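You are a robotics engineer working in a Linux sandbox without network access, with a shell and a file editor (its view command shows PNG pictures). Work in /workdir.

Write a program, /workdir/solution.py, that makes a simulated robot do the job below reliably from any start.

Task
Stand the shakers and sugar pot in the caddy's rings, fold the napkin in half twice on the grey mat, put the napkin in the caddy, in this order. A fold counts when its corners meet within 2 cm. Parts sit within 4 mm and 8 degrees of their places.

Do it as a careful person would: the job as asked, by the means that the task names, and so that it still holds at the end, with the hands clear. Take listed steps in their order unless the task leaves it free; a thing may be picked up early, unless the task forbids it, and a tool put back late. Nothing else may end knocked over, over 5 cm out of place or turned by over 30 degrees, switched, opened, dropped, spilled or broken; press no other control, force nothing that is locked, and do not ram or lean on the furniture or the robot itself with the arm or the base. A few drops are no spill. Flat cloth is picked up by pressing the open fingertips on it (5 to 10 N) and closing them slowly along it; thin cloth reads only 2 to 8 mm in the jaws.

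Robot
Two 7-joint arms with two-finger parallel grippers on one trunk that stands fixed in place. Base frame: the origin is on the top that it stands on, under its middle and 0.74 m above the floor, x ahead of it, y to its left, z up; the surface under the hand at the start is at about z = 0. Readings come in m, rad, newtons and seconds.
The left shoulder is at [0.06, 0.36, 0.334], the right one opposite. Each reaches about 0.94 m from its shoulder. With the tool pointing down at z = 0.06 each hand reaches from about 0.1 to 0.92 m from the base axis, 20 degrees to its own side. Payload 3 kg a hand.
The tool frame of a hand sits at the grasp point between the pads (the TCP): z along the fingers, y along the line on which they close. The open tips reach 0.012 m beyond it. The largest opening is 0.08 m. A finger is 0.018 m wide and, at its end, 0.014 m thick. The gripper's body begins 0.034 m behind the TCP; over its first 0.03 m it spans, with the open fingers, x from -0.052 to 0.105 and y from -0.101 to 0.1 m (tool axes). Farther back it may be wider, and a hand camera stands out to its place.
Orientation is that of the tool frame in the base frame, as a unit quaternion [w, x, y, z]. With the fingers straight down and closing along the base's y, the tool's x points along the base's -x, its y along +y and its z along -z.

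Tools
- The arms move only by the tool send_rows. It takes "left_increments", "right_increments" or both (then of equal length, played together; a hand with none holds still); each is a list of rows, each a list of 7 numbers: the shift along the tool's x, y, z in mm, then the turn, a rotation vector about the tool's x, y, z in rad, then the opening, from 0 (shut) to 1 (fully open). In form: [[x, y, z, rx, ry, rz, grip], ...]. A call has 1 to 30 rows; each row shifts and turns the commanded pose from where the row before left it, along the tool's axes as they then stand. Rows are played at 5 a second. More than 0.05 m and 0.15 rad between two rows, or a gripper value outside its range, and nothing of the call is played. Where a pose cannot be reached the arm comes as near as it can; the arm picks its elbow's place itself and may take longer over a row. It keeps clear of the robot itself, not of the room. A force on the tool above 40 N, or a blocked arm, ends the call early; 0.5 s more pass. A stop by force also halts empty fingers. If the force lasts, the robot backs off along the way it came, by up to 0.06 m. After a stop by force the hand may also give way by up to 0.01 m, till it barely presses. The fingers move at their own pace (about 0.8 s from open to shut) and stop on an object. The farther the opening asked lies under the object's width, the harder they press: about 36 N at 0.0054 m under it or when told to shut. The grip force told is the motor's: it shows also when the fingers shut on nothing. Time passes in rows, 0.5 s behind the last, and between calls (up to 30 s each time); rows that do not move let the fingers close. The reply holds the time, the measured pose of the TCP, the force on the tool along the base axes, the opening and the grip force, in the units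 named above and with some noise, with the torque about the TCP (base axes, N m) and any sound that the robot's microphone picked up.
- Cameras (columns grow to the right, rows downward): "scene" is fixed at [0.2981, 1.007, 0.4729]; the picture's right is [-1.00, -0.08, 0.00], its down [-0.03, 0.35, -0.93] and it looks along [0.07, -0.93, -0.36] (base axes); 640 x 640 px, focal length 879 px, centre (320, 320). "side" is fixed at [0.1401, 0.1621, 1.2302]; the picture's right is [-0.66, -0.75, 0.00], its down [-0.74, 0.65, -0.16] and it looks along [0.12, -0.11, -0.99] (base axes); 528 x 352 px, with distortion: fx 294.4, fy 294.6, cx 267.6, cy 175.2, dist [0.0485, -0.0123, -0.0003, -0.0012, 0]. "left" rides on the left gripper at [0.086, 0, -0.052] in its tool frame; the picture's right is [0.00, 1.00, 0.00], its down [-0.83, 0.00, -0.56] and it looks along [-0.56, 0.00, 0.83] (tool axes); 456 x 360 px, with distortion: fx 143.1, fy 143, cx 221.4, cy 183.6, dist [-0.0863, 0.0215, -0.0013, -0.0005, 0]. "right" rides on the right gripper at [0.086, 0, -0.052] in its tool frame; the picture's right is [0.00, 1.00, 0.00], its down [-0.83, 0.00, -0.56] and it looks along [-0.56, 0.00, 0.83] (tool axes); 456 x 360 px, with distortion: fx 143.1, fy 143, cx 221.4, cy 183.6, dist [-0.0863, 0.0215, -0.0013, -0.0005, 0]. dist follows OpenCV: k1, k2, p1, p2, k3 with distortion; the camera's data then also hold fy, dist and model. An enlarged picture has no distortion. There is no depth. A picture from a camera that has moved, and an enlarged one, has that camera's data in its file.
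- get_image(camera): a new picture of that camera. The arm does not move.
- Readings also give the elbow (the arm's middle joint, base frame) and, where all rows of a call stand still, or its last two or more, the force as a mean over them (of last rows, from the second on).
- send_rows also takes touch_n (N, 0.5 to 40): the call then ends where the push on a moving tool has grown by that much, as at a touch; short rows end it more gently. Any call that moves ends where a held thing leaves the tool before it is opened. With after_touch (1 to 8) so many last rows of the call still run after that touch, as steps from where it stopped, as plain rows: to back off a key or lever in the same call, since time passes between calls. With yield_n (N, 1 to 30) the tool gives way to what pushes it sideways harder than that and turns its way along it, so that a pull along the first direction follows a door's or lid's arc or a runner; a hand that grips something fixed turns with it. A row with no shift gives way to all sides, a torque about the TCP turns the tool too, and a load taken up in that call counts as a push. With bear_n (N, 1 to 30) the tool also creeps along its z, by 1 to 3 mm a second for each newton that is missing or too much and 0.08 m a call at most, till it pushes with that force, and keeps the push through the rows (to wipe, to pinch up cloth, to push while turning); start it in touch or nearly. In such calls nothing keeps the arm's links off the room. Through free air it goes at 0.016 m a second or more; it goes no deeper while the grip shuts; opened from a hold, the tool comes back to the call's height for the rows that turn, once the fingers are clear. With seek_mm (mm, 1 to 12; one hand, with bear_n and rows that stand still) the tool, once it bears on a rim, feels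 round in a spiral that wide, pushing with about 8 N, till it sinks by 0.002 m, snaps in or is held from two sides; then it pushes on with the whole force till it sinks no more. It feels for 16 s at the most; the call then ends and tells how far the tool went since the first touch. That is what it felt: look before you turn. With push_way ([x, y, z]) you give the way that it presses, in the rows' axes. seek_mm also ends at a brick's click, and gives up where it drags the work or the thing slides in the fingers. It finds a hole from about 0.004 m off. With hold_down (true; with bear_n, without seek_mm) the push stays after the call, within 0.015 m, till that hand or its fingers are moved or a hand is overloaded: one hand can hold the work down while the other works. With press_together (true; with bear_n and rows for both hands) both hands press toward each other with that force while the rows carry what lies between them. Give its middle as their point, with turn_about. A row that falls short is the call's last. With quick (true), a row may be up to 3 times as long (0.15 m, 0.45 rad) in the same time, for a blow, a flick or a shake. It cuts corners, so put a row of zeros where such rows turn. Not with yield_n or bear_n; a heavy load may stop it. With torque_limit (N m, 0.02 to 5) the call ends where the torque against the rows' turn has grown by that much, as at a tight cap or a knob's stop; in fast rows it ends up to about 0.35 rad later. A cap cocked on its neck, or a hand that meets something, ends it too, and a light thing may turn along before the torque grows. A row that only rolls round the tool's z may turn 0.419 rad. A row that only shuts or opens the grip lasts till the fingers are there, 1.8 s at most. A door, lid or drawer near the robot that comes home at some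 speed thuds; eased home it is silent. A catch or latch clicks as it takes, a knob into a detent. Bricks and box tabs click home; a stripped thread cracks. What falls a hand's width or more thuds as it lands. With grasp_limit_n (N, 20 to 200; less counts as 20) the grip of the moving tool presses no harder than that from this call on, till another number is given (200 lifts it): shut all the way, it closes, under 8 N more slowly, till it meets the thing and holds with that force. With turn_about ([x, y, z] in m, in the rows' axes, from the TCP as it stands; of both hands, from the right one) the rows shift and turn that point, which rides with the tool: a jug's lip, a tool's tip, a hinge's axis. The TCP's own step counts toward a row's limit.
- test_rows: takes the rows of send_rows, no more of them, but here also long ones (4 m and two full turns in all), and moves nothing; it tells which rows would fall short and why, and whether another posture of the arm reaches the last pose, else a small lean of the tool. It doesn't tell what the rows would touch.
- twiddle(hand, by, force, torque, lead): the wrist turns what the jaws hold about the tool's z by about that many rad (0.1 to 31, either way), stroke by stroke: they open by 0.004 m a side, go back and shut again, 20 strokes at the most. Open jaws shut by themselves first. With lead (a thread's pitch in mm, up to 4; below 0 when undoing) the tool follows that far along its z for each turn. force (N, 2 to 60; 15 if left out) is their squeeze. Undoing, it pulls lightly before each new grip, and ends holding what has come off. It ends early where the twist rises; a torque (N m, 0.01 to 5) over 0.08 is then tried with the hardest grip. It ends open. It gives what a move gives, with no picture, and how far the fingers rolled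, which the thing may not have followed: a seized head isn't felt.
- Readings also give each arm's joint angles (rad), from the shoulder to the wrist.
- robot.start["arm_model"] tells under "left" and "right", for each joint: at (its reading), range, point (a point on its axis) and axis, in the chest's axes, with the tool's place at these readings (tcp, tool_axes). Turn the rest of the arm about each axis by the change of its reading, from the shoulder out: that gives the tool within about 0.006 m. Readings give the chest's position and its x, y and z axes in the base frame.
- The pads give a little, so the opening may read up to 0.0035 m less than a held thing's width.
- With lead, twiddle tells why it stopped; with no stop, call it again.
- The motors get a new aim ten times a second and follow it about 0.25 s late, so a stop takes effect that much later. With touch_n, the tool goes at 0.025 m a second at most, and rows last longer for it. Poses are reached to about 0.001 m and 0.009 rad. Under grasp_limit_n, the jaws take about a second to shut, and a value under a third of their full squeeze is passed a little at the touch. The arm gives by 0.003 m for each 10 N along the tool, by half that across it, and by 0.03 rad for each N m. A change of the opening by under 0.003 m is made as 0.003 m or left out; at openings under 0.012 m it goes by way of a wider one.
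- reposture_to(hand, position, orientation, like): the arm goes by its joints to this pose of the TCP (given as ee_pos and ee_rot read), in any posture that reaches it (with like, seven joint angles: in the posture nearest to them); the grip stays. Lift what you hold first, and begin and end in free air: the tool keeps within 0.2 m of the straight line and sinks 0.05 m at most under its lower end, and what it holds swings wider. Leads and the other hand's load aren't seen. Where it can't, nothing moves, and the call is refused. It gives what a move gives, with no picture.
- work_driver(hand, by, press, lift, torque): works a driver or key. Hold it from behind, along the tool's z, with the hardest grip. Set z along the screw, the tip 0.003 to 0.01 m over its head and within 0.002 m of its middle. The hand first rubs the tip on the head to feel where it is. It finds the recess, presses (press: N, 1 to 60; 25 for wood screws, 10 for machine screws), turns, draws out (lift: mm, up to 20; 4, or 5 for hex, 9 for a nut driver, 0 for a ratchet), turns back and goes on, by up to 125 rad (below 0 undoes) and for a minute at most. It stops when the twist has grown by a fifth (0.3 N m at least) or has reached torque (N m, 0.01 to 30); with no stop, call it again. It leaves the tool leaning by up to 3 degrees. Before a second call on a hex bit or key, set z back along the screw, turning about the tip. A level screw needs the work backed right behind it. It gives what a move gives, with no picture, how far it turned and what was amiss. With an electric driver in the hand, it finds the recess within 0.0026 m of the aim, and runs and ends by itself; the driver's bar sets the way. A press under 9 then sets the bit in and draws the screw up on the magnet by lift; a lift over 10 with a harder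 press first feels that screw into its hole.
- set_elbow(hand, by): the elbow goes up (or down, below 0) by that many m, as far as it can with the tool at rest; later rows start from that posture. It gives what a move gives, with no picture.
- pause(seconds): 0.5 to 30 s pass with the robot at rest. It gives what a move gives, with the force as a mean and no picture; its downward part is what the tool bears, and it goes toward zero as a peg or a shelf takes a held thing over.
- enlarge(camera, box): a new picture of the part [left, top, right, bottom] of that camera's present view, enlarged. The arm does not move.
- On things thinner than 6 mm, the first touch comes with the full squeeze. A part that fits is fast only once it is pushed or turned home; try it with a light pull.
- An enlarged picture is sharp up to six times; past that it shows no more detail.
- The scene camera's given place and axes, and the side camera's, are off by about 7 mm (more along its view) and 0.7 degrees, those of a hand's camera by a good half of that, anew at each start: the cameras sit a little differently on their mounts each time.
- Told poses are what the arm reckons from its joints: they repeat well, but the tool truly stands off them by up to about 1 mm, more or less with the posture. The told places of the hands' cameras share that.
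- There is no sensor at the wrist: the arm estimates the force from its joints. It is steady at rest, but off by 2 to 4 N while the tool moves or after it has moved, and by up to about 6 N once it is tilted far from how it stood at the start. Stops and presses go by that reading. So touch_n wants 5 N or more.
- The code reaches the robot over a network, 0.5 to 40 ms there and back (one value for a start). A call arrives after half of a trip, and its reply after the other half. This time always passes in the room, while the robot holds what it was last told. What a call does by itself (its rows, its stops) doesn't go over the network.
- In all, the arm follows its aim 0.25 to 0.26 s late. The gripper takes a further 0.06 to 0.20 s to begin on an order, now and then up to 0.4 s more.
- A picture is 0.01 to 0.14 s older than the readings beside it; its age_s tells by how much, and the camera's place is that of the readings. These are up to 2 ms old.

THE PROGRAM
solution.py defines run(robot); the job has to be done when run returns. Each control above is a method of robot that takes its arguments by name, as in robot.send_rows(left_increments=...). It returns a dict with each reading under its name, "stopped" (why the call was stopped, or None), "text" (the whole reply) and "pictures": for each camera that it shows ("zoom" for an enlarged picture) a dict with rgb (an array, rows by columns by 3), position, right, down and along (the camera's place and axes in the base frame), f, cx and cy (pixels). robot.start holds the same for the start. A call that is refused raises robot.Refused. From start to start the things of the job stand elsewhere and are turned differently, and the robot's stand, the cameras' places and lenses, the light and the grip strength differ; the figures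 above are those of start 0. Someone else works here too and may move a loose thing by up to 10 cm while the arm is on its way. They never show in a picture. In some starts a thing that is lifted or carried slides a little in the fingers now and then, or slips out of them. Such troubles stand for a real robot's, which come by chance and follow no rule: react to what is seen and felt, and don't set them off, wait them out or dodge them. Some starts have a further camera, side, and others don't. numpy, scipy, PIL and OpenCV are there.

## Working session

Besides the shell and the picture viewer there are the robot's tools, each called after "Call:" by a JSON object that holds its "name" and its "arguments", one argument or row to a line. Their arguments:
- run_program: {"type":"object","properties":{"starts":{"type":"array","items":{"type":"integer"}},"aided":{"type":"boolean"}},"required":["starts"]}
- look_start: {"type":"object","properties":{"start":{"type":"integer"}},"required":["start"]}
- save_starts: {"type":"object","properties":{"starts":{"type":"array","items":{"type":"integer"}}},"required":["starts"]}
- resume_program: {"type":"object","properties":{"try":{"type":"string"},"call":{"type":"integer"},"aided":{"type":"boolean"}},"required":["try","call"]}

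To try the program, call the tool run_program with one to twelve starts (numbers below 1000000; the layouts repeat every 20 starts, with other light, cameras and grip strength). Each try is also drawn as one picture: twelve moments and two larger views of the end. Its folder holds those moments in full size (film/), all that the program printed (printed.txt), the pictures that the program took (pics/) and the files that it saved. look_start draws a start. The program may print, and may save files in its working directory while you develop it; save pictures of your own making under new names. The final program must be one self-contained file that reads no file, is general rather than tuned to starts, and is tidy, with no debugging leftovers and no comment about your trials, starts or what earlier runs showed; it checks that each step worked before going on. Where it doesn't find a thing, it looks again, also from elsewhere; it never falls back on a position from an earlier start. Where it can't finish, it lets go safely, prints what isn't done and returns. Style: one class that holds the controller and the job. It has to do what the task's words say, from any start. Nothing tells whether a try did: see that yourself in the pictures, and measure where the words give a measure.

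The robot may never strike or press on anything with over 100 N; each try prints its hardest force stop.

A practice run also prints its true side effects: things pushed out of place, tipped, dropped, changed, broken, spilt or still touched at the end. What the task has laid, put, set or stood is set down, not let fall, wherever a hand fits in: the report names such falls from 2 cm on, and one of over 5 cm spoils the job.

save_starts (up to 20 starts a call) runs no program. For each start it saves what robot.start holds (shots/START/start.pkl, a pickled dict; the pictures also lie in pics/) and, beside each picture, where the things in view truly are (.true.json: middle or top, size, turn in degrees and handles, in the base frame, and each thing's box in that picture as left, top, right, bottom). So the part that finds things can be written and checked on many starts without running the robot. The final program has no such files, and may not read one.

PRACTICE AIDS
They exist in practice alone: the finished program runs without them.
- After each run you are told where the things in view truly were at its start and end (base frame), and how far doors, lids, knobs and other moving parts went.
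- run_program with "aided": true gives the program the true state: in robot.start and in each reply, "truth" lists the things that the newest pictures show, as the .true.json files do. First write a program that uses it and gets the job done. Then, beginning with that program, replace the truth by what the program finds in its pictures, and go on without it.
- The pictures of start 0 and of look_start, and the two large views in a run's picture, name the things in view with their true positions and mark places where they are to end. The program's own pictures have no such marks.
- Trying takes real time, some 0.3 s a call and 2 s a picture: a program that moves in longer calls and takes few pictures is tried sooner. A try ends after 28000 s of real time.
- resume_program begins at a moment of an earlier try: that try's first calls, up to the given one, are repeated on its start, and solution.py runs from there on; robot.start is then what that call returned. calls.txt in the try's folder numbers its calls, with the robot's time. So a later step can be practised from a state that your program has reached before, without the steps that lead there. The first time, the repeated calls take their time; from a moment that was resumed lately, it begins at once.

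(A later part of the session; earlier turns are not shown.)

```bash
cd /workdir && cat src/00_head.py src/05_const.py src/40_napkin.py; sed -n 246,262p src/80_napkin.py
```

```text
"""Set the caddy: shakers and sugar pot into their rings, then the napkin, folded twice, into the tray."""
from collections import namedtuple
from itertools import product

import cv2
import numpy as np
from scipy import ndimage
from scipy.optimize import least_squares, minimize
from scipy.spatial.transform import Rotation

HANDS = ("left", "right")
UP = np.array([0.0, 0.0, 1.0])
OTHER = {"left": "right", "right": "left"}
FULL_OPENING, CLEAR_HEIGHT, STEEP = 0.08, 0.15, 0.9
WRIST_MIDDLE, WRIST_RANGE = {"left": -0.785, "right": 0.785}, 2.7
SURVEY_POSES = (("right", (0.27, 0.24), (0.09, -0.28)), ("right", (0.27, 0.24), (0.05, -0.08)),
                ("left", (0.27, 0.24), (0.15, 0.23)), ("right", (0.3, -0.15), (0.12, -0.15)),
                ("left", (0.45, 0.2), (0.0, 0.12)), ("right", (0.4, -0.15), (0.03, 0.15)))

# The caddy's shape in its own frame: origin in the tray's middle, rings toward -x.
TRAY_HALF, TRAY_WALL, CADDY_FLOOR, CADDY_TOP = 0.1155, 0.004, 0.005, 0.026
RING_WALL = 0.0027
RINGS = (("shaker", (-0.147, -0.0777), 0.019), ("sugar pot", (-0.147, 0.0), 0.026),
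         ("shaker", (-0.147, 0.0777), 0.019))

# Outline and rims (radius, height) of each thing, and where its colour speaks for or against it (the same, weight).
THINGS = {
    "shaker": {"radius": 0.017, "hold": 0.049, "rims": ((0.0158, 0.0555),),
               "outline": ((0.0165, 0.0), (0.017, 0.05), (0.0158, 0.0655), (0.012, 0.07), (0.007, 0.073)),
               "bands": ((0.017, 0.036, 0.33), (0.017, 0.041, 0.33), (0.017, 0.046, 0.33), (0.047, 0.036, -1.0),
                         (0.008, 0.065, -1.0))},
    "sugar pot": {"radius": 0.024, "hold": 0.046, "rims": ((0.022, 0.049), (0.022, 0.053)),
                  "outline": ((0.0235, 0.0), (0.024, 0.045), (0.022, 0.053)),
                  "bands": ((0.024, 0.012, 0.3), (0.024, 0.03, 0.4), (0.024, 0.039, -0.5), (0.024, 0.046, 0.7),
                            (0.054, 0.016, -1.0), (0.008, 0.065, -1.0))},
}
THING_TOP = 0.073
# Where, from a ring's middle, a thing is lowered until it goes in.
FEELING_ROUND = [radius * np.array([np.cos(angle), np.sin(angle)]) for radius, count in ((0, 1), (0.003, 6), (0.0057, 10))
                 for angle in np.arange(count) * 2 * np.pi / count]
ANY_YAW = (None, *np.arange(24) * np.pi / 12)
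Thing = namedtuple("Thing", "kind place yaw floor")
Corner = namedtuple("Corner", "point inward merit index")
# The napkin's side, and where the corner of its hem seam shows, from the cloth's corner.
NAPKIN, HEM = 0.335, np.array([0.0055, 0.0095])
# A grip: where the inner fingertip stands, the level direction from the outer tip to it, the direction along the edge
# away from the corner, how far that place is from the edge (flap) and from the corner (margin), and the tips' gap.
Grip = namedtuple("Grip", "place inward along rotation flap margin gap")
MARGIN, FLAP, RUN_UP, STROKE = 0.02, 0.035, 0.021, 0.074
SLIDE_MARGIN, FOLD_MARGIN, DOUBLE_MARGINS, DOUBLE_FLAP = 0.025, 0.04, (0.022, 0.031), 0.036
SPINE_FLAP, SPINE_SHIFT = 0.047, 0.025
# The tool's height with its fingertips on the bare mat.
TIP_HEIGHT, TIP_THICKNESS = 0.012, 0.014
# To pinch so many layers: how much lower the tool aims, and how much higher the inner fingertip is than the outer.
PINCHES = {1: (0.0015, 0.0008), 2: (0.001, 0.0016), 4: (0.003, 0.0008)}
# A layer of the cloth, lying loose and under a fingertip.
LAYER, SQUASHED = 0.002, 0.0008
# For each fold, the arc on which the held edge comes down: how far short of its place, and how high.
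LANDINGS = (((0.115, 0.1), (0.085, 0.07), (0.058, 0.043), (0.036, 0.026), (0.026, 0.022), (0.016, 0.019),
             (0.007, 0.015), (0.001, 0.01)),
            ((0.07, 0.112), (0.046, 0.082), (0.028, 0.047), (0.019, 0.026), (0.016, 0.022), (0.008, 0.019),
             (0.004, 0.015), (0.001, 0.01)))
# The way of the held edge before the second fold: how far back from the farthest place, and how high.
RAISING = ((0.0, 0.19), (0.02, 0.125), (0.04, 0.115))
# For each fold, how much farther and inward the hands go, for the cloth that the pinch and the fold take up.
ALLOWANCES = ({"left": (0.018, -0.007), "right": (0.008, 0.003)}, {"left": (0.011, -0.001), "right": (0.008, 0.001)})
# To lay the hanging napkin out: how far in from the mat's left edge the hands are, how high, and their lean.
UNFURL = ((0.0, 0.35, 0.35), (0.03, 0.315, 0.35), (0.11, 0.27, 0.35), (0.24, 0.12, 0.15))
# The way of the held edge before the first fold: how far back from the lane's end, and how high.
DRAPE = ((0.27, 0.125), (0.305, 0.125), (0.26, 0.125), (0.235, 0.12))
# The way of the folded napkin's closed edge into the tray: how far short of its place, and how high.
TRAIL = 0.045
OVER_RIM = ((0.18, 0.075), (0.06, 0.075), (0.03, 0.055), (0.003, 0.025), (0.0, 0.012), (0.0, CADDY_FLOOR + 0.004))
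# In the tray: where the top corner belongs, from the outermost one, and how near and how far right the fingers may press.
TOP_INSET, NUDGE_BOUNDS = np.array([0.007, 0.007]), np.array([-0.068, -0.093])
ROUNDS, TURNS, NUDGES = 18, 3, 6
THIN_PINCH = 0.0029


# ---------------------------------------------------------------- the napkin

def cloth_mask(view):
    """The pixels that have the napkin's yellow."""
    tint = tints(view, 0.7)
    return (tint[..., 1] > 0.42) & (tint[..., 0] < 0.1 + 0.2 * tint[..., 1])


def hide_caddy(view, mask, caddy):
    """A mask without the pixels that the caddy's rings and walls cover, or their mirror image in its floor."""
    mask, side = np.uint8(mask), 2 * TRAY_HALF + 0.006
    boxes = [(*in_frame(caddy, (-0.145, 0.0)), caddy[2], 0.072, 0.212)]
    boxes += [(*caddy[:2] + (TRAY_HALF - TRAY_WALL / 2) * direction(angle), angle, TRAY_WALL + 0.006, side)
              for angle in caddy[2] + np.arange(4) * np.pi / 2]
    for box in boxes:
        corners = np.concatenate([at(rectangle(box), z) for z in (2 * CADDY_FLOOR - CADDY_TOP, CADDY_TOP)])
        cv2.fillConvexPoly(mask, cv2.convexHull(np.int32(project(view, corners).round().clip(-5000, 5000))), 0)
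    return mask > 0


def outline_of(view, mask, z):
    """The rim of the largest patch of a mask, laid on a level plane: anticlockwise, a point to the millimetre."""
    patch = largest_blob(opened(closed(mask, 1), 1))
    if patch.sum() < 300:
        return None
    fine = cv2.resize(cv2.GaussianBlur(np.float32(patch), (0, 0), 0.7), None, fx=2, fy=2) > 0.5
    rim = max(cv2.findContours(np.uint8(fine), cv2.RETR_EXTERNAL, cv2.CHAIN_APPROX_NONE)[0], key=len)[:, 0]
    rim = on_plane(view, ndimage.gaussian_filter1d(rim / 2 - 0.25, 1.5, axis=0, mode="wrap"), z)
    rim = rim if cv2.contourArea(np.float32(rim), True) > 0 else rim[::-1]
    along = np.r_[0.0, np.cumsum(np.linalg.norm(np.diff(rim, axis=0), axis=1))]
    return np.stack([np.interp(np.arange(0, along[-1], 0.001), along, axis) for axis in rim.T], 1)


def area_of(outline):
    return cv2.contourArea(np.float32(outline))


def bend_of(outline, span):
    """By how much an outline turns at each point, between the points so many steps before and behind it."""
    ahead, behind = np.roll(outline, -span, 0) - outline, outline - np.roll(outline, span, 0)
    return wrap(np.arctan2(*ahead.T[::-1]) - np.arctan2(*behind.T[::-1]))


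def corners_of(outline):
    """The outline's sharp points and blunt extremes, each with its inward direction and how like a corner it is."""
    def leg(index, way):
        points = outline[(index + way * np.arange(4, 26)) % len(outline)]
        return points.mean(0), unit(points[-6:].mean(0) - points[:6].mean(0))

    sharpness = bend_of(outline, 10) + bend_of(outline, 24)
    hull = cv2.convexHull(np.float32(outline))
    corners = []
    for index in np.flatnonzero((sharpness == ndimage.maximum_filter1d(sharpness, 50, mode="wrap")) & (sharpness > 1.3)):
        (a, ahead), (b, behind) = leg(index, 1), leg(index, -1)
        angle = np.arccos(np.clip(ahead @ behind, -1, 1))
        inward, point = unit(ahead + behind), outline[index]
        blunt = 0.01
        if 0.6 < angle < 2.4:
            meet = a + np.linalg.solve(np.array([ahead, -behind]).T, b - a)[0] * ahead
            blunt = length(meet - point)
            point = meet if blunt < 0.004 else point
        sunk = max(0.0, cv2.pointPolygonTest(hull, tuple(point), True))
        flaws = np.array([angle - np.pi / 2, bend_of(outline, 45)[index] - np.pi / 2, blunt, sunk])
        flaws /= (0.6, 0.9, 0.006, 0.02)
        if flaws @ flaws < 2.0:
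            corners.append(Corner(point, inward, np.exp(-flaws @ flaws), index))
    for outward in direction(bounding_box(outline)[2] + np.array([1, 3, 5, 7]) * np.pi / 4):
        index = np.argmax(outline @ outward)
        if all(length(corner.point - outline[index]) > 0.035 for corner in corners):
            corners.append(Corner(outline[index], -outward, 0.0, index))
    return corners


def corner_toward(outline, outward):
    """Where the edges meet at the corner that lies farthest in a direction, whatever the tip itself does."""
    tip = np.argmax(outline @ outward)
    legs = [outline[(tip + way * np.arange(14, 60)) % len(outline)] for way in (1, -1)]
    ways = [unit(leg[-15:].mean(0) - leg[:15].mean(0)) for leg in legs]
    if abs(ways[0] @ ways[1]) > 0.6:
        return outline[tip]
    reach = np.linalg.solve(np.array([ways[0], -ways[1]]).T, legs[1].mean(0) - legs[0].mean(0))[0]
    return legs[0].mean(0) + reach * ways[0]


def quadrangle(outline):
    """The corners of a folded napkin: near right, far right, far left, near left."""
    angle = bounding_box(outline)[2]
    return np.array([corner_toward(outline, direction(angle + k * np.pi / 4)) for k in (-3, -1, 1, 3)])


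def sides_of(points):
    return np.linalg.norm(np.roll(points, -1, 0) - points, axis=1)


def is_flat(corners, share):
    """Whether the napkin lies open, with four good corners, two taut edges and little slack between these."""
    points = np.array([corner.point for corner in sorted(corners, key=lambda c: c.index) if corner.merit > 0.4])
    if share < 0.92 or len(points) != 4:
        return False
    slack = NAPKIN - sides_of(points).reshape(2, 2).min(0)
    return slack.min() < 0.02 and slack.max() < 0.04


def is_askew(outline):
    """Whether the open napkin is out of square in the sense that adds to the offset which two folds give its layers."""
    near_right, far_right, far_left, near_left = quadrangle(outline)
    return length(far_left - near_right) > length(far_right - near_left) - 0.003


def is_folded(outline, folds):
    """Whether an outline is that of the napkin folded in half once or twice, with its corners together."""
    corners = quadrangle(outline)
    excess = sides_of(corners) - NAPKIN * np.array([1 / folds, 0.5] * 2)
    print("shape", folds, (corners * 1000).round().astype(int).tolist(), (excess * 1000).round(), round(area_of(outline) / area_of(corners), 3))  #D
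    return np.abs(excess).max() < 0.035 and abs(area_of(outline) / area_of(corners) - 1) < 0.15


def stack_tips(outline):
    """The corners that stand out at the near right of an outline, one for each layer that shows."""
    bend, depth = bend_of(outline, 5), outline.sum(1) - outline.sum(1).min()
    sharp = (bend == ndimage.maximum_filter1d(bend, 7, mode="wrap")) & (bend > 0.8)
    return outline[sharp & (depth < 0.025) | (depth == 0)]


def top_corner(view, frame, outer):
    """The near right corner of the top layer, in a frame: that of the plain field within its pale hem seam."""
    cell = 0.0004
    grid = floor_grid(outer - 0.004, outer + 0.08, cell)
    colour = sample(log_colour(view, 1.5), project(view, at(in_frame(frame, grid), CADDY_FLOOR + 0.009)))
    pale = np.nan_to_num(colour[..., 2] - colour[..., :2].mean(2))
    seam = cv2.GaussianBlur(pale, (0, 0), 1.5) - cv2.GaussianBlur(pale, (0, 0), 4.5) > 0.018
    plain = ndimage.binary_erosion(~seam & (pale < np.median(pale[90:150, 90:150]) + 0.5), disc(5))
    field = grid[largest_blob(plain)]
    return field[np.argmin(field.sum(1))] - 5 * cell - HEM if len(field) * cell ** 2 > 0.0006 else None


def edge_offset(view, point, outward, z, reach=0.025):
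    """How far beyond a point the cloth ends, over a finger's width; None if it doesn't end within reach."""
    out = np.arange(-reach, reach, 0.0005)
    band = point + out[:, None] * outward + np.linspace(-0.008, 0.008, 9)[:, None, None] * left_of(outward)
    cloth = sample(np.float32(cloth_mask(view)), project(view, at(band, z))) > 0.5
    ends = [out[np.flatnonzero(row)[-1]] for row in cloth if row.any() and not row[-1]]
    return float(np.median(ends)) if len(ends) > 4 else None


def shifted(grip, inward=0.0, along=0.0):
    return grip._replace(place=grip.place + inward * grip.inward + along * grip.along)


def moved(grips, shift):
    return {hand: grip._replace(place=grip.place + shift) for hand, grip in grips.items()}


def back_to_back(grips):
    """Grips close together, with the hands' backs facing and their wrists leant apart as far as they need."""
    pitch = np.interp(length(grips["right"].place - grips["left"].place), (0.1, 0.16), (0.36, 0.2))
    return {hand: grip._replace(rotation=pointing_down(heading(grip.along), -pitch - more))
            for (hand, grip), more in zip(grips.items(), (0.02, -0.02))}


def far_edge_grips(corners):
    """Grips at the far edge of the halved napkin. Its left end, a loop that stands high, is told from the other corners."""
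    left = corners[1] + corners[3] - corners[0]
    ends = (left + (corners[2] - left) * [0.4, 1.0], corners[1])
    along = unit(ends[1] - ends[0])
    inward = -left_of(along)
    return back_to_back({hand: Grip(end + way * margin * along + DOUBLE_FLAP * inward, inward, way * along, None,
                                    DOUBLE_FLAP, margin, DOUBLE_FLAP + RUN_UP)
                         for hand, end, way, margin in zip(HANDS, ends, (1, -1), DOUBLE_MARGINS)})


def spine_grip(corners):
    """A grip on all layers of the twice folded napkin, at its left edge and toward the second fold."""
    along = unit(corners[2] - corners[3])
    return Grip(corners[2:].mean(0) + SPINE_SHIFT * along - SPINE_FLAP * left_of(along), -left_of(along), along,
                pointing_down(heading(along)), SPINE_FLAP, NAPKIN / 4, min(SPINE_FLAP + RUN_UP, FULL_OPENING))


def over_edge(grips, ends):
    """The same grips, moved so that the edge which they hold will end on a line between two points."""
    along, (left, right) = unit(ends[1] - ends[0]), grips.values()
    span = min(length(right.place - left.place), length(ends[1] - ends[0]) - left.margin - right.margin)
    middle = np.mean(ends, 0) + (left.margin - right.margin) / 2 * along
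    return {hand: grip._replace(place=middle + way * span / 2 * along + grip.flap * left_of(along),
                                inward=-left_of(along), along=-way * along,
                                rotation=Rotation.from_euler("z", heading(-way * along) - heading(grip.along)) * grip.rotation)
            for (hand, grip), way in zip(grips.items(), (-1, 1))}


def waypoint(grip, ahead, z, opening=0.0, tilt=0.0):
    """The hand some way inward of a grip, with its tips at a height and the inner one higher than the other by tilt."""
    height = TIP_HEIGHT + abs(grip.rotation.apply([0.008, 0.0, 0.0])[2]) + z
    lean = tilt / (max(opening, 0.02) + TIP_THICKNESS)
    return at(grip.place + ahead * grip.inward, height), leaning(grip.rotation, lean, -grip.inward), opening


def astride(grip, layers=1, part=1.0, z=0.0):
    """The waypoint with the inner fingertip pressed on the cloth, and the outer one a part of its gap away."""
    press, tilt = PINCHES[layers]
    return waypoint(grip, -part * grip.gap / 2, z - press, part * grip.gap, tilt)
        pressed = SQUASHED - 0.001
        self.hover(grips)
        self.move({hand: [waypoint(grip, 0.0, z) for z in (0.05, 0.05, 0.04, 0.02, 0.008, 0.003, pressed, pressed)]
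                   + [waypoint(shifted(grip, -0.4 * part * slack, -part * share * slack), 0.0, pressed)
                      for part in np.linspace(0, 1, 9)]
                   for (hand, grip), share in zip(grips.items(), (0.3, 0.7))})
        self.lift_hands(grips)

    def swing(self, stations, *arguments, **options):
        """Take both hands through stations: their middle, height, span from left to right hand, and lean apart."""
        def pose(side, middle, z, span, lean):
            if lean is None:
                return at(middle + side * span / 2, z), None
            pitch = lean * (side < 0) * np.interp(middle[1] - self.shoulder["right"][1], (0.07, 0.22), (0.8, 0.0))
            pitch += side * np.interp(length(span), (0.21, 0.29), (0.22, 0.0))
            return (at(middle + side * span / 2, z),
                    leaning(pointing_down(heading(span), pitch), lean * (0.85 - 0.15 * side), -side * left_of(span)))
```

```bash
cd /workdir && cat src/45_hand.py src/60_ctrl.py; cat dev.py
```

```text
# ---------------------------------------------------------------- the hand's room

def hand_points(opening):
    """Points on the fingers, body, camera and wrist, in the tool frame."""
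    def block(xs, ys, zs):
        return np.stack(np.meshgrid(xs, ys, zs), -1).reshape(-1, 3)

    across = np.linspace(-0.101, 0.101, 15)
    parts = [block((-0.009, 0.009), np.outer((-1, 1), (opening / 2, opening / 2 + thick)).ravel(), z)
             for z, thick in ((0.012, 0.014), (-0.011, 0.02), (-0.034, 0.028))]
    parts += [block((-0.02, 0.0, 0.02), across, -0.034), block((-0.032, 0.032), across, (-0.05, -0.08, -0.11)),
              block(-0.052, (-0.02, 0.02), (-0.05, -0.085)),
              block((0.05, 0.07, 0.088, 0.105), (-0.015, 0.015), (-0.047, -0.066))]
    parts += [circle(np.zeros(2), 0.05, z, 10)[0] for z in (-0.12, -0.17, -0.22, -0.27)]
    return np.concatenate(parts)


def clearance(points, posts, fence):
    """Least distance of some points from upright posts (x, y, radius, bottom, top) and from the plane x = fence."""
    posts = np.asarray(posts, float)[:, None]
    beside = np.linalg.norm(points[:, :2] - posts[..., :2], axis=2) - posts[..., 2]
    above = np.maximum(points[:, 2] - posts[..., 4], posts[..., 3] - points[:, 2])
    return min(np.maximum(beside, above).min(), fence - points[:, 0].max())


def swept(points, poses):
    """Where points of the tool frame pass on the way through poses (position, rotation)."""
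    passed = []
    for (a, first), (b, second) in zip(poses, poses[1:]):
        swing = (first.inv() * second).as_rotvec()
        for part in np.linspace(0, 1, 2 + int(length(b - a) / 0.015 + length(swing) / 0.15)):
            passed.append(a + part * (b - a) + (first * Rotation.from_rotvec(part * swing)).apply(points))
    return np.concatenate(passed)


def backed_off(position, rotation, distance=0.1):
    return position - rotation.apply(distance * UP)


def yaw_of(rotation):
    return heading(rotation.apply([-1.0, 0.0, 0.0]))


class CaddyJob:
    """The controller of the two arms and their cameras, and the steps of the job."""

    def __init__(self, robot):
        self.robot = robot
        self.reading = start = robot.start
        self.opening = {hand: FULL_OPENING for hand in HANDS}
        self.shoulder = {hand: np.add(start["arm_model"][hand]["point"][0], start["chest position"]) for hand in HANDS}
        self.lens = {hand: (start["pictures"][hand], *self.pose(hand)) for hand in HANDS}
        self.mount = {hand: np.zeros(6) for hand in HANDS}
        self.mat = self.caddy = self.napkin = None
        self.loose, self.held = [], []
        self.filled = set()
        self.folds = self.turns = 0
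        self.tried = []
        self.stretched = self.squared = False
        self.retaken = set()

    # ------------------------------------------------------------ moving

    def position(self, hand):
        return np.array(self.reading[hand + "_ee_pos"])

    def rotation(self, hand):
        return Rotation.from_quat(np.roll(self.reading[hand + "_ee_rot"], -1))

    def width(self, hand):
        return self.reading[hand + "_grip_width"]

    def bearing(self, hand, place):
        """The direction in which a place lies from the hand's shoulder."""
        return heading(place[:2] - self.shoulder[hand][:2])

    def wrist_turn(self, hand, place, yaw):
        """How far the wrist is turned from the middle of its range with the hand's back facing yaw."""
        return wrap(yaw - self.bearing(hand, place) - WRIST_MIDDLE[hand])

    def reaches(self, hand, position, rotation):
        """A quick estimate of whether the arm can take a pose."""
        wrist = backed_off(position, rotation, 0.207) - self.shoulder[hand]
        turn = self.wrist_turn(hand, position, yaw_of(rotation))
        return length(wrist) < 0.79 and length(wrist[:2]) > 0.33 and abs(turn) < WRIST_RANGE

    def rows_for(self, paths, step, turn):
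        """Rows that take hands together through waypoints (position, rotation, opening), and where each row ends.

        None keeps a part of a waypoint as it was.
        """
        now = {hand: (*self.pose(hand), self.opening[hand]) for hand in paths}
        rows, places = ({hand: [] for hand in paths} for _ in range(2))
        for leg in zip(*paths.values()):
            goal = {hand: [old if new is None else new for old, new in zip(now[hand], (*point, None, None))]
                    for hand, point in zip(paths, leg)}
            shift = {hand: goal[hand][0] - now[hand][0] for hand in paths}
            swing = {hand: (now[hand][1].inv() * goal[hand][1]).as_rotvec() for hand in paths}
            count = int(np.ceil(max(max(length(shift[hand]) / step, length(swing[hand]) / turn, 1) for hand in paths)))
            for hand in paths:
                for k, opening in enumerate(np.linspace(now[hand][2], goal[hand][2], count + 1)[1:]):
                    rotation = now[hand][1] * Rotation.from_rotvec(swing[hand] * k / count)
                    rows[hand].append([*rotation.inv().apply(shift[hand]) * 1000 / count, *swing[hand] / count,
                                       np.clip(opening / FULL_OPENING, 0, 1)])
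                    places[hand].append(now[hand][0] + shift[hand] * (k + 1) / count)
            now = goal
        return {hand: np.array(rows[hand]) for hand in paths}, places

    def move(self, paths, step=0.045, turn=0.14, **options):
        """Play waypoints. Returns whether an asked-for touch ended the move; any other stop is an error."""
        rows, places = self.rows_for(paths, step, turn)
        for first in range(0, len(next(iter(rows.values()))), 30):
            part = {hand: rows[hand][first:first + 30] for hand in paths}
            self.reading = self.robot.send_rows(**{hand + "_increments": part[hand].tolist() for hand in paths},
                                                **options)
            self.opening.update({hand: part[hand][-1, 6] * FULL_OPENING for hand in paths})
            stopped = self.reading["stopped"]
            if stopped and "as was asked" in stopped:
                return True
            if stopped:
                raise RuntimeError(stopped)
            if any(length(self.position(hand) - places[hand][first:first + 30][-1]) > 0.012 for hand in paths):
                raise RuntimeError("an arm fell short of its aim")
        return False

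    def route(self, hand, start, end, height):
        """Poses from one to another: up to a height, across with the wrist turning inside its range, and down."""
        shoulder = self.shoulder[hand]
        first, last = (at(position, max(position[2], height)) for position, _ in (start, end))
        yaws = [self.bearing(hand, position) + WRIST_MIDDLE[hand] + self.wrist_turn(hand, position, yaw_of(rotation))
                for position, rotation in (start, end)]
        leans = [Rotation.from_euler("z", -yaw) * rotation for yaw, (_, rotation) in zip(yaws, (start, end))]
        halfway = Rotation.from_euler("z", np.mean(yaws)) * Rotation.concatenate(leans).mean()
        middle = (first + last) / 2 - shoulder
        middle[:2] *= max(1.0, min(0.42, *(length((p - shoulder)[:2]) for p in (first, last))) / length(middle[:2]))
        return [(first, start[1]), (shoulder + middle, halfway), (last, end[1]), end]

    def pose(self, hand):
        return self.position(hand), self.rotation(hand)

    def travel(self, hand, position, rotation, opening=None, height=CLEAR_HEIGHT, step=0.045):
        up, across, *down = self.route(hand, self.pose(hand), (position, rotation), height)
        self.move({hand: [up, (*across, opening), *down]}, step)

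    def lower(self, hand, height, force=6):
        """Go straight down toward a height until the tool or its load touches; whether it did."""
        return self.move({hand: [(at(self.position(hand), height),)]}, touch_n=force)

    def feasible(self, paths):
        rows, _ = self.rows_for(paths, 0.2, 0.6)
        reply = self.robot.test_rows(**{hand + "_increments": rows[hand].tolist() for hand in paths})
        return "fall short" not in reply["text"]

    def set_opening(self, openings, **options):
        self.move({hand: [(None, None, opening)] * 3 for hand, opening in openings.items()}, **options)

    def attempt(self, action, *arguments, **options):
        """Run a step; whether it went through without trouble."""
        try:
            action(*arguments, **options)
        except (RuntimeError, self.robot.Refused) as trouble:
            print(f"Trouble: {trouble}")
            return False
        return True

    def rest(self, hand):
        """Take a hand to its own side and see to it that the elbow stands upright there."""
        outward = 0.6 if hand == "left" else -0.6
        position, rotation = at(self.shoulder[hand][:2] + 0.38 * direction(outward), 0.3), pointing_down(outward)
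        there = (length(self.position(hand) - position) < 0.02
                 or self.attempt(self.travel, hand, position, rotation, FULL_OPENING))
        if not there or np.abs(self.reading[hand + "_joint angles"])[[2, 4]].max() > 0.3:
            turn = self.wrist_turn(hand, position, yaw_of(rotation)) + WRIST_MIDDLE[hand]
            mirror = -1.0 if hand == "left" else 1.0
            self.reading = self.robot.reposture_to(
                hand=hand, position=position.tolist(), orientation=np.roll(rotation.as_quat(), 1).tolist(),
                like=[mirror * self.bearing(hand, position), 0.0, 0.0, 2.4, 0.0, 0.9, -mirror * turn])

    def park(self, hand):
        """Take a hand out of the other's way; if the other bars it, that one goes first."""
        if not self.attempt(self.rest, hand):
            self.rest(OTHER[hand])
            self.rest(hand)

    def park_both(self):
        for hand in sorted(HANDS, key=lambda hand: self.position(hand)[1] * (1 if hand == "right" else -1)):
            self.attempt(self.park, hand)

    # ------------------------------------------------------------ looking

    def look(self, hand, centre, half, top=0.0):
        """An enlarged view, by a hand's camera, of the box round a place on the table."""
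        picture, position, rotation = self.lens[hand]
        points = np.array([at(centre[:2] + half * np.array([x, y]), z)
                           for x in (-1, 0, 1) for y in (-1, 0, 1) for z in (0.0, top)])
        as_at_start = position + (rotation * self.rotation(hand).inv()).apply(points - self.position(hand))
        lens = make_view(picture)
        rays = np.clip((project(lens, as_at_start) - lens["centre"]) / lens["f"], -2, 2)
        square = (rays ** 2).sum(1, keepdims=True)
        pixels = lens["centre"] + lens["f"] * rays * (1 + picture["dist"][0] * square + picture["dist"][1] * square ** 2)
        size = np.array(picture["rgb"].shape[1::-1])
        low = np.clip(pixels.min(0), 0, size - 40)
        box = np.r_[low, np.clip(pixels.max(0), low + 40, size)]
        zoom = self.robot.enlarge(camera=hand, box=box.astype(int).tolist())["pictures"]["zoom"]
        return make_view(zoom, self.mount[hand])

    def look_from_above(self, hand, centre, half, shift=(0.05, 0.0), yaw=0.0, pitch=0.3, top=0.0):
        self.travel(hand, at(centre[:2] + np.array(shift), 0.33), pointing_down(yaw, pitch), FULL_OPENING)
        return self.look(hand, centre, half, top)

    def find_workplace(self):
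        """Find the mat."""
        self.park("left")
        for centre in ((0.4, -0.25), (0.42, -0.15), (0.4, -0.05), (0.4, -0.45), (0.35, 0.1)):
            mat = find_mat(self.look_from_above("right", np.array(centre), 0.45))
            if mat is not None and self.calibrate(mat):
                return
        raise RuntimeError("the mat wasn't found")

    def calibrate(self, mat):
        """Learn from the mat's edges where it is and how the hands' cameras sit on their mounts; whether that worked."""
        pictures = []
        for hand, shift, yaw, pitch in (("right", (0.1, -0.11), 0.0, 0.45), ("right", (0.1, 0.13), 0.0, 0.35),
                                        ("right", (0.05, 0.08), np.pi / 2, 0.45), ("left", (0.02, 0.23), 0.0, 0.3),
                                        ("left", (0.02, 0.13), -np.pi / 2, 0.3)):
            if hand == "left":
                self.park("right")
            view = self.look_from_above(hand, mat, mat[3:] / 2 + 0.05, shift, yaw, pitch)
            pictures.append((hand, view["picture"]))
        self.park("left")
        mat, mount, share = fit_mounts(pictures, mat)
        if share > 0.4:
            self.mat, self.mount = mat, mount
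        return share > 0.4


# ================= dev harness
import pickle, time, builtins, traceback, sys
np.set_printoptions(precision=4, suppress=True, linewidth=220)
_LOG = None
_R = None
def print(*a):
    global _LOG
    if _LOG is None: _LOG = open('log.txt', 'w')
    builtins.print('[%d %.0fs]' % (_R.n, _R.t), *a, file=_LOG, flush=True)
def say(*a): builtins.print(*a)
class Proxy:
    def __init__(s, robot):
        global _R
        _R = s; s.r = robot; s.start = robot.start; s.Refused = robot.Refused; s.n = 0; s.t = 0; s.truth = robot.start.get('truth'); s.job = None
    def __getattr__(s, name):
        f = getattr(s.r, name)
        def call(**k):
            r = f(**k); s.n += 1; s.t = r.get('t', s.t)
            if r.get('truth'): s.truth = r['truth']
            if r.get('stopped') and 'limit' in r['stopped']: print('STOP', [(np.round(r[h+'_ft_force']).tolist(), np.round(r[h+'_ee_pos'],3).tolist(), r[h+'_grip_width'], np.round(r[h+'_joint angles'],2).tolist()) for h in HANDS if h in r['stopped']])
            if name != 'test_rows':
                extra = [l for l in r['text'].split('\n') if l and not l.startswith(('left_', 'right_', 'chest', 't:', 'left joints', 'right joints', 'stops so far', 'zoom', 'picture'))]
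                if extra and name not in ('enlarge', 'get_image'): print('   >>', sys._getframe(2).f_code.co_name, ' | '.join(extra)[:230])
            elif 'fall short' in r['text']: print('   test', r['text'][:110])
            for cam, p in r.get('pictures', {}).items():
                j = s.job
                pickle.dump({**p, 'truth': r.get('truth'), 'hand': k.get('camera'), 'mount': j.mount.get(k.get('camera'), np.zeros(6)), 'mat': j.mat, 'caddy': j.caddy,
                             'poses': {h: (j.position(h), j.rotation(h).as_matrix(), j.width(h)) for h in HANDS}}, open('p%03d.pkl' % s.n, 'wb'))
                print('   pic', k.get('camera'), sys._getframe(2).f_code.co_name, sys._getframe(1).f_code.co_name)
            return r
        return call
def begin(robot, state=None):
    """state: folder of an earlier try, when resuming"""
    P = Proxy(robot)
    if state:
        st = pickle.load(open(state + '/state.pkl', 'rb')); P.start = pickle.load(open(state + '/start.pkl', 'rb'))
    job = CaddyJob(P); P.job = job
    if state:
        job.__dict__.update(st); job.reading = P.pause(seconds=0.5)
        job.opening = {h: (job.width(h) if job.width(h) > 0.008 else 0.0) for h in HANDS}
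    pickle.dump({k: v for k, v in P.start.items()}, open('start.pkl', 'wb'))
    return job
def keep(job):
    pickle.dump({k: v for k, v in job.__dict__.items() if k not in ('robot', 'reading', 'opening', 'lens')}, open('state.pkl', 'wb')); print('KEEP')
def guarded(f):
    def run(robot):
        try: f(robot)
        except Exception:
            print(traceback.format_exc()); say('EXC', traceback.format_exc().strip().split('\n')[-1][:110])
    return run
def trueK(job, tag, look=True):
    T = _R.r.get_image(camera='side' if 'side' in _R.start['pictures'] else 'scene').get('truth') if look else _R.truth
    if look: _R.n += 1
    for t in T or []:
        if t['name'] == 'napkin':
            K = np.array(t['own_corners']); g = [round(length(K[i] - K[j]) * 1000) for i, j in ((0,1),(2,3),(0,3),(1,2),(0,2),(1,3))]
            print('K', tag, (K * 1000).round().astype(int).tolist(), 'open', t['lies_open'], 'top', t['top_z'], 'gaps', g); return K
def skip_things(job):
    job.find_workplace(); job.locate_caddy(); job.filled = {0, 1, 2}
def snap(job, point, half, cam='scene'):
    v = make_view(_R.start['pictures'][cam]); c = project(v, np.array(point, float)); r = v['f'] * half / length(point - v['eye'])
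    size = np.array(v['rgb'].shape[1::-1]); box = np.r_[np.clip(c - r, 0, size - 20), np.clip(c + r, 20, size)]
    job.robot.enlarge(camera=cam, box=box.astype(int).tolist())
def between(job): return (job.position('left') + job.position('right')) / 2
def variant(first):
    import os
    return max(int(d[:3]) for d in os.listdir('/workdir/runs') if d[:3].isdigit() and os.path.exists('/workdir/runs/' + d + '/calls.txt')) + 1 - first
def layout(job):
    import json
    T = [t['centre'][:2] for t in _R.start['truth'] if t['name'] in ('shaker', 'sugar pot')]
    def d(k):
        S = [t['centre'][:2] for f in ('scene', 'left', 'right') for t in json.load(open('/workdir/shots/%d/pics/000_%s.true.json' % (k, f)))['things'] if t['name'] in ('shaker', 'sugar pot')]
        return sum(min(length(np.subtract(a, b)) for b in S) for a in T)
    return min(range(20), key=d)
def both(job, tag, grips):
    for hand in grips: job.look(hand, job.position(hand)[:2], 0.06, 0.02)
    trueK(job, tag, False); print('tcp', [job.position(h).tolist() for h in HANDS])
def resumed(robot, folders):
    for f in folders:
        if any(abs(float(l.split()[1]) - robot.start['t']) < 0.06 for l in open('/workdir/runs/' + f + '/calls.txt') if l[0].isdigit() and 'enlarge' in l):
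            st = pickle.load(open('/workdir/runs/' + f + '/start.pkl', 'rb'))
            if length(np.subtract(st['arm_model']['left']['point'][0], robot.start.get('arm_model', st['arm_model'])['left']['point'][0])) < 1e-6:
                job = begin(robot, '/workdir/runs/' + f); print('FROM', f); return job
```

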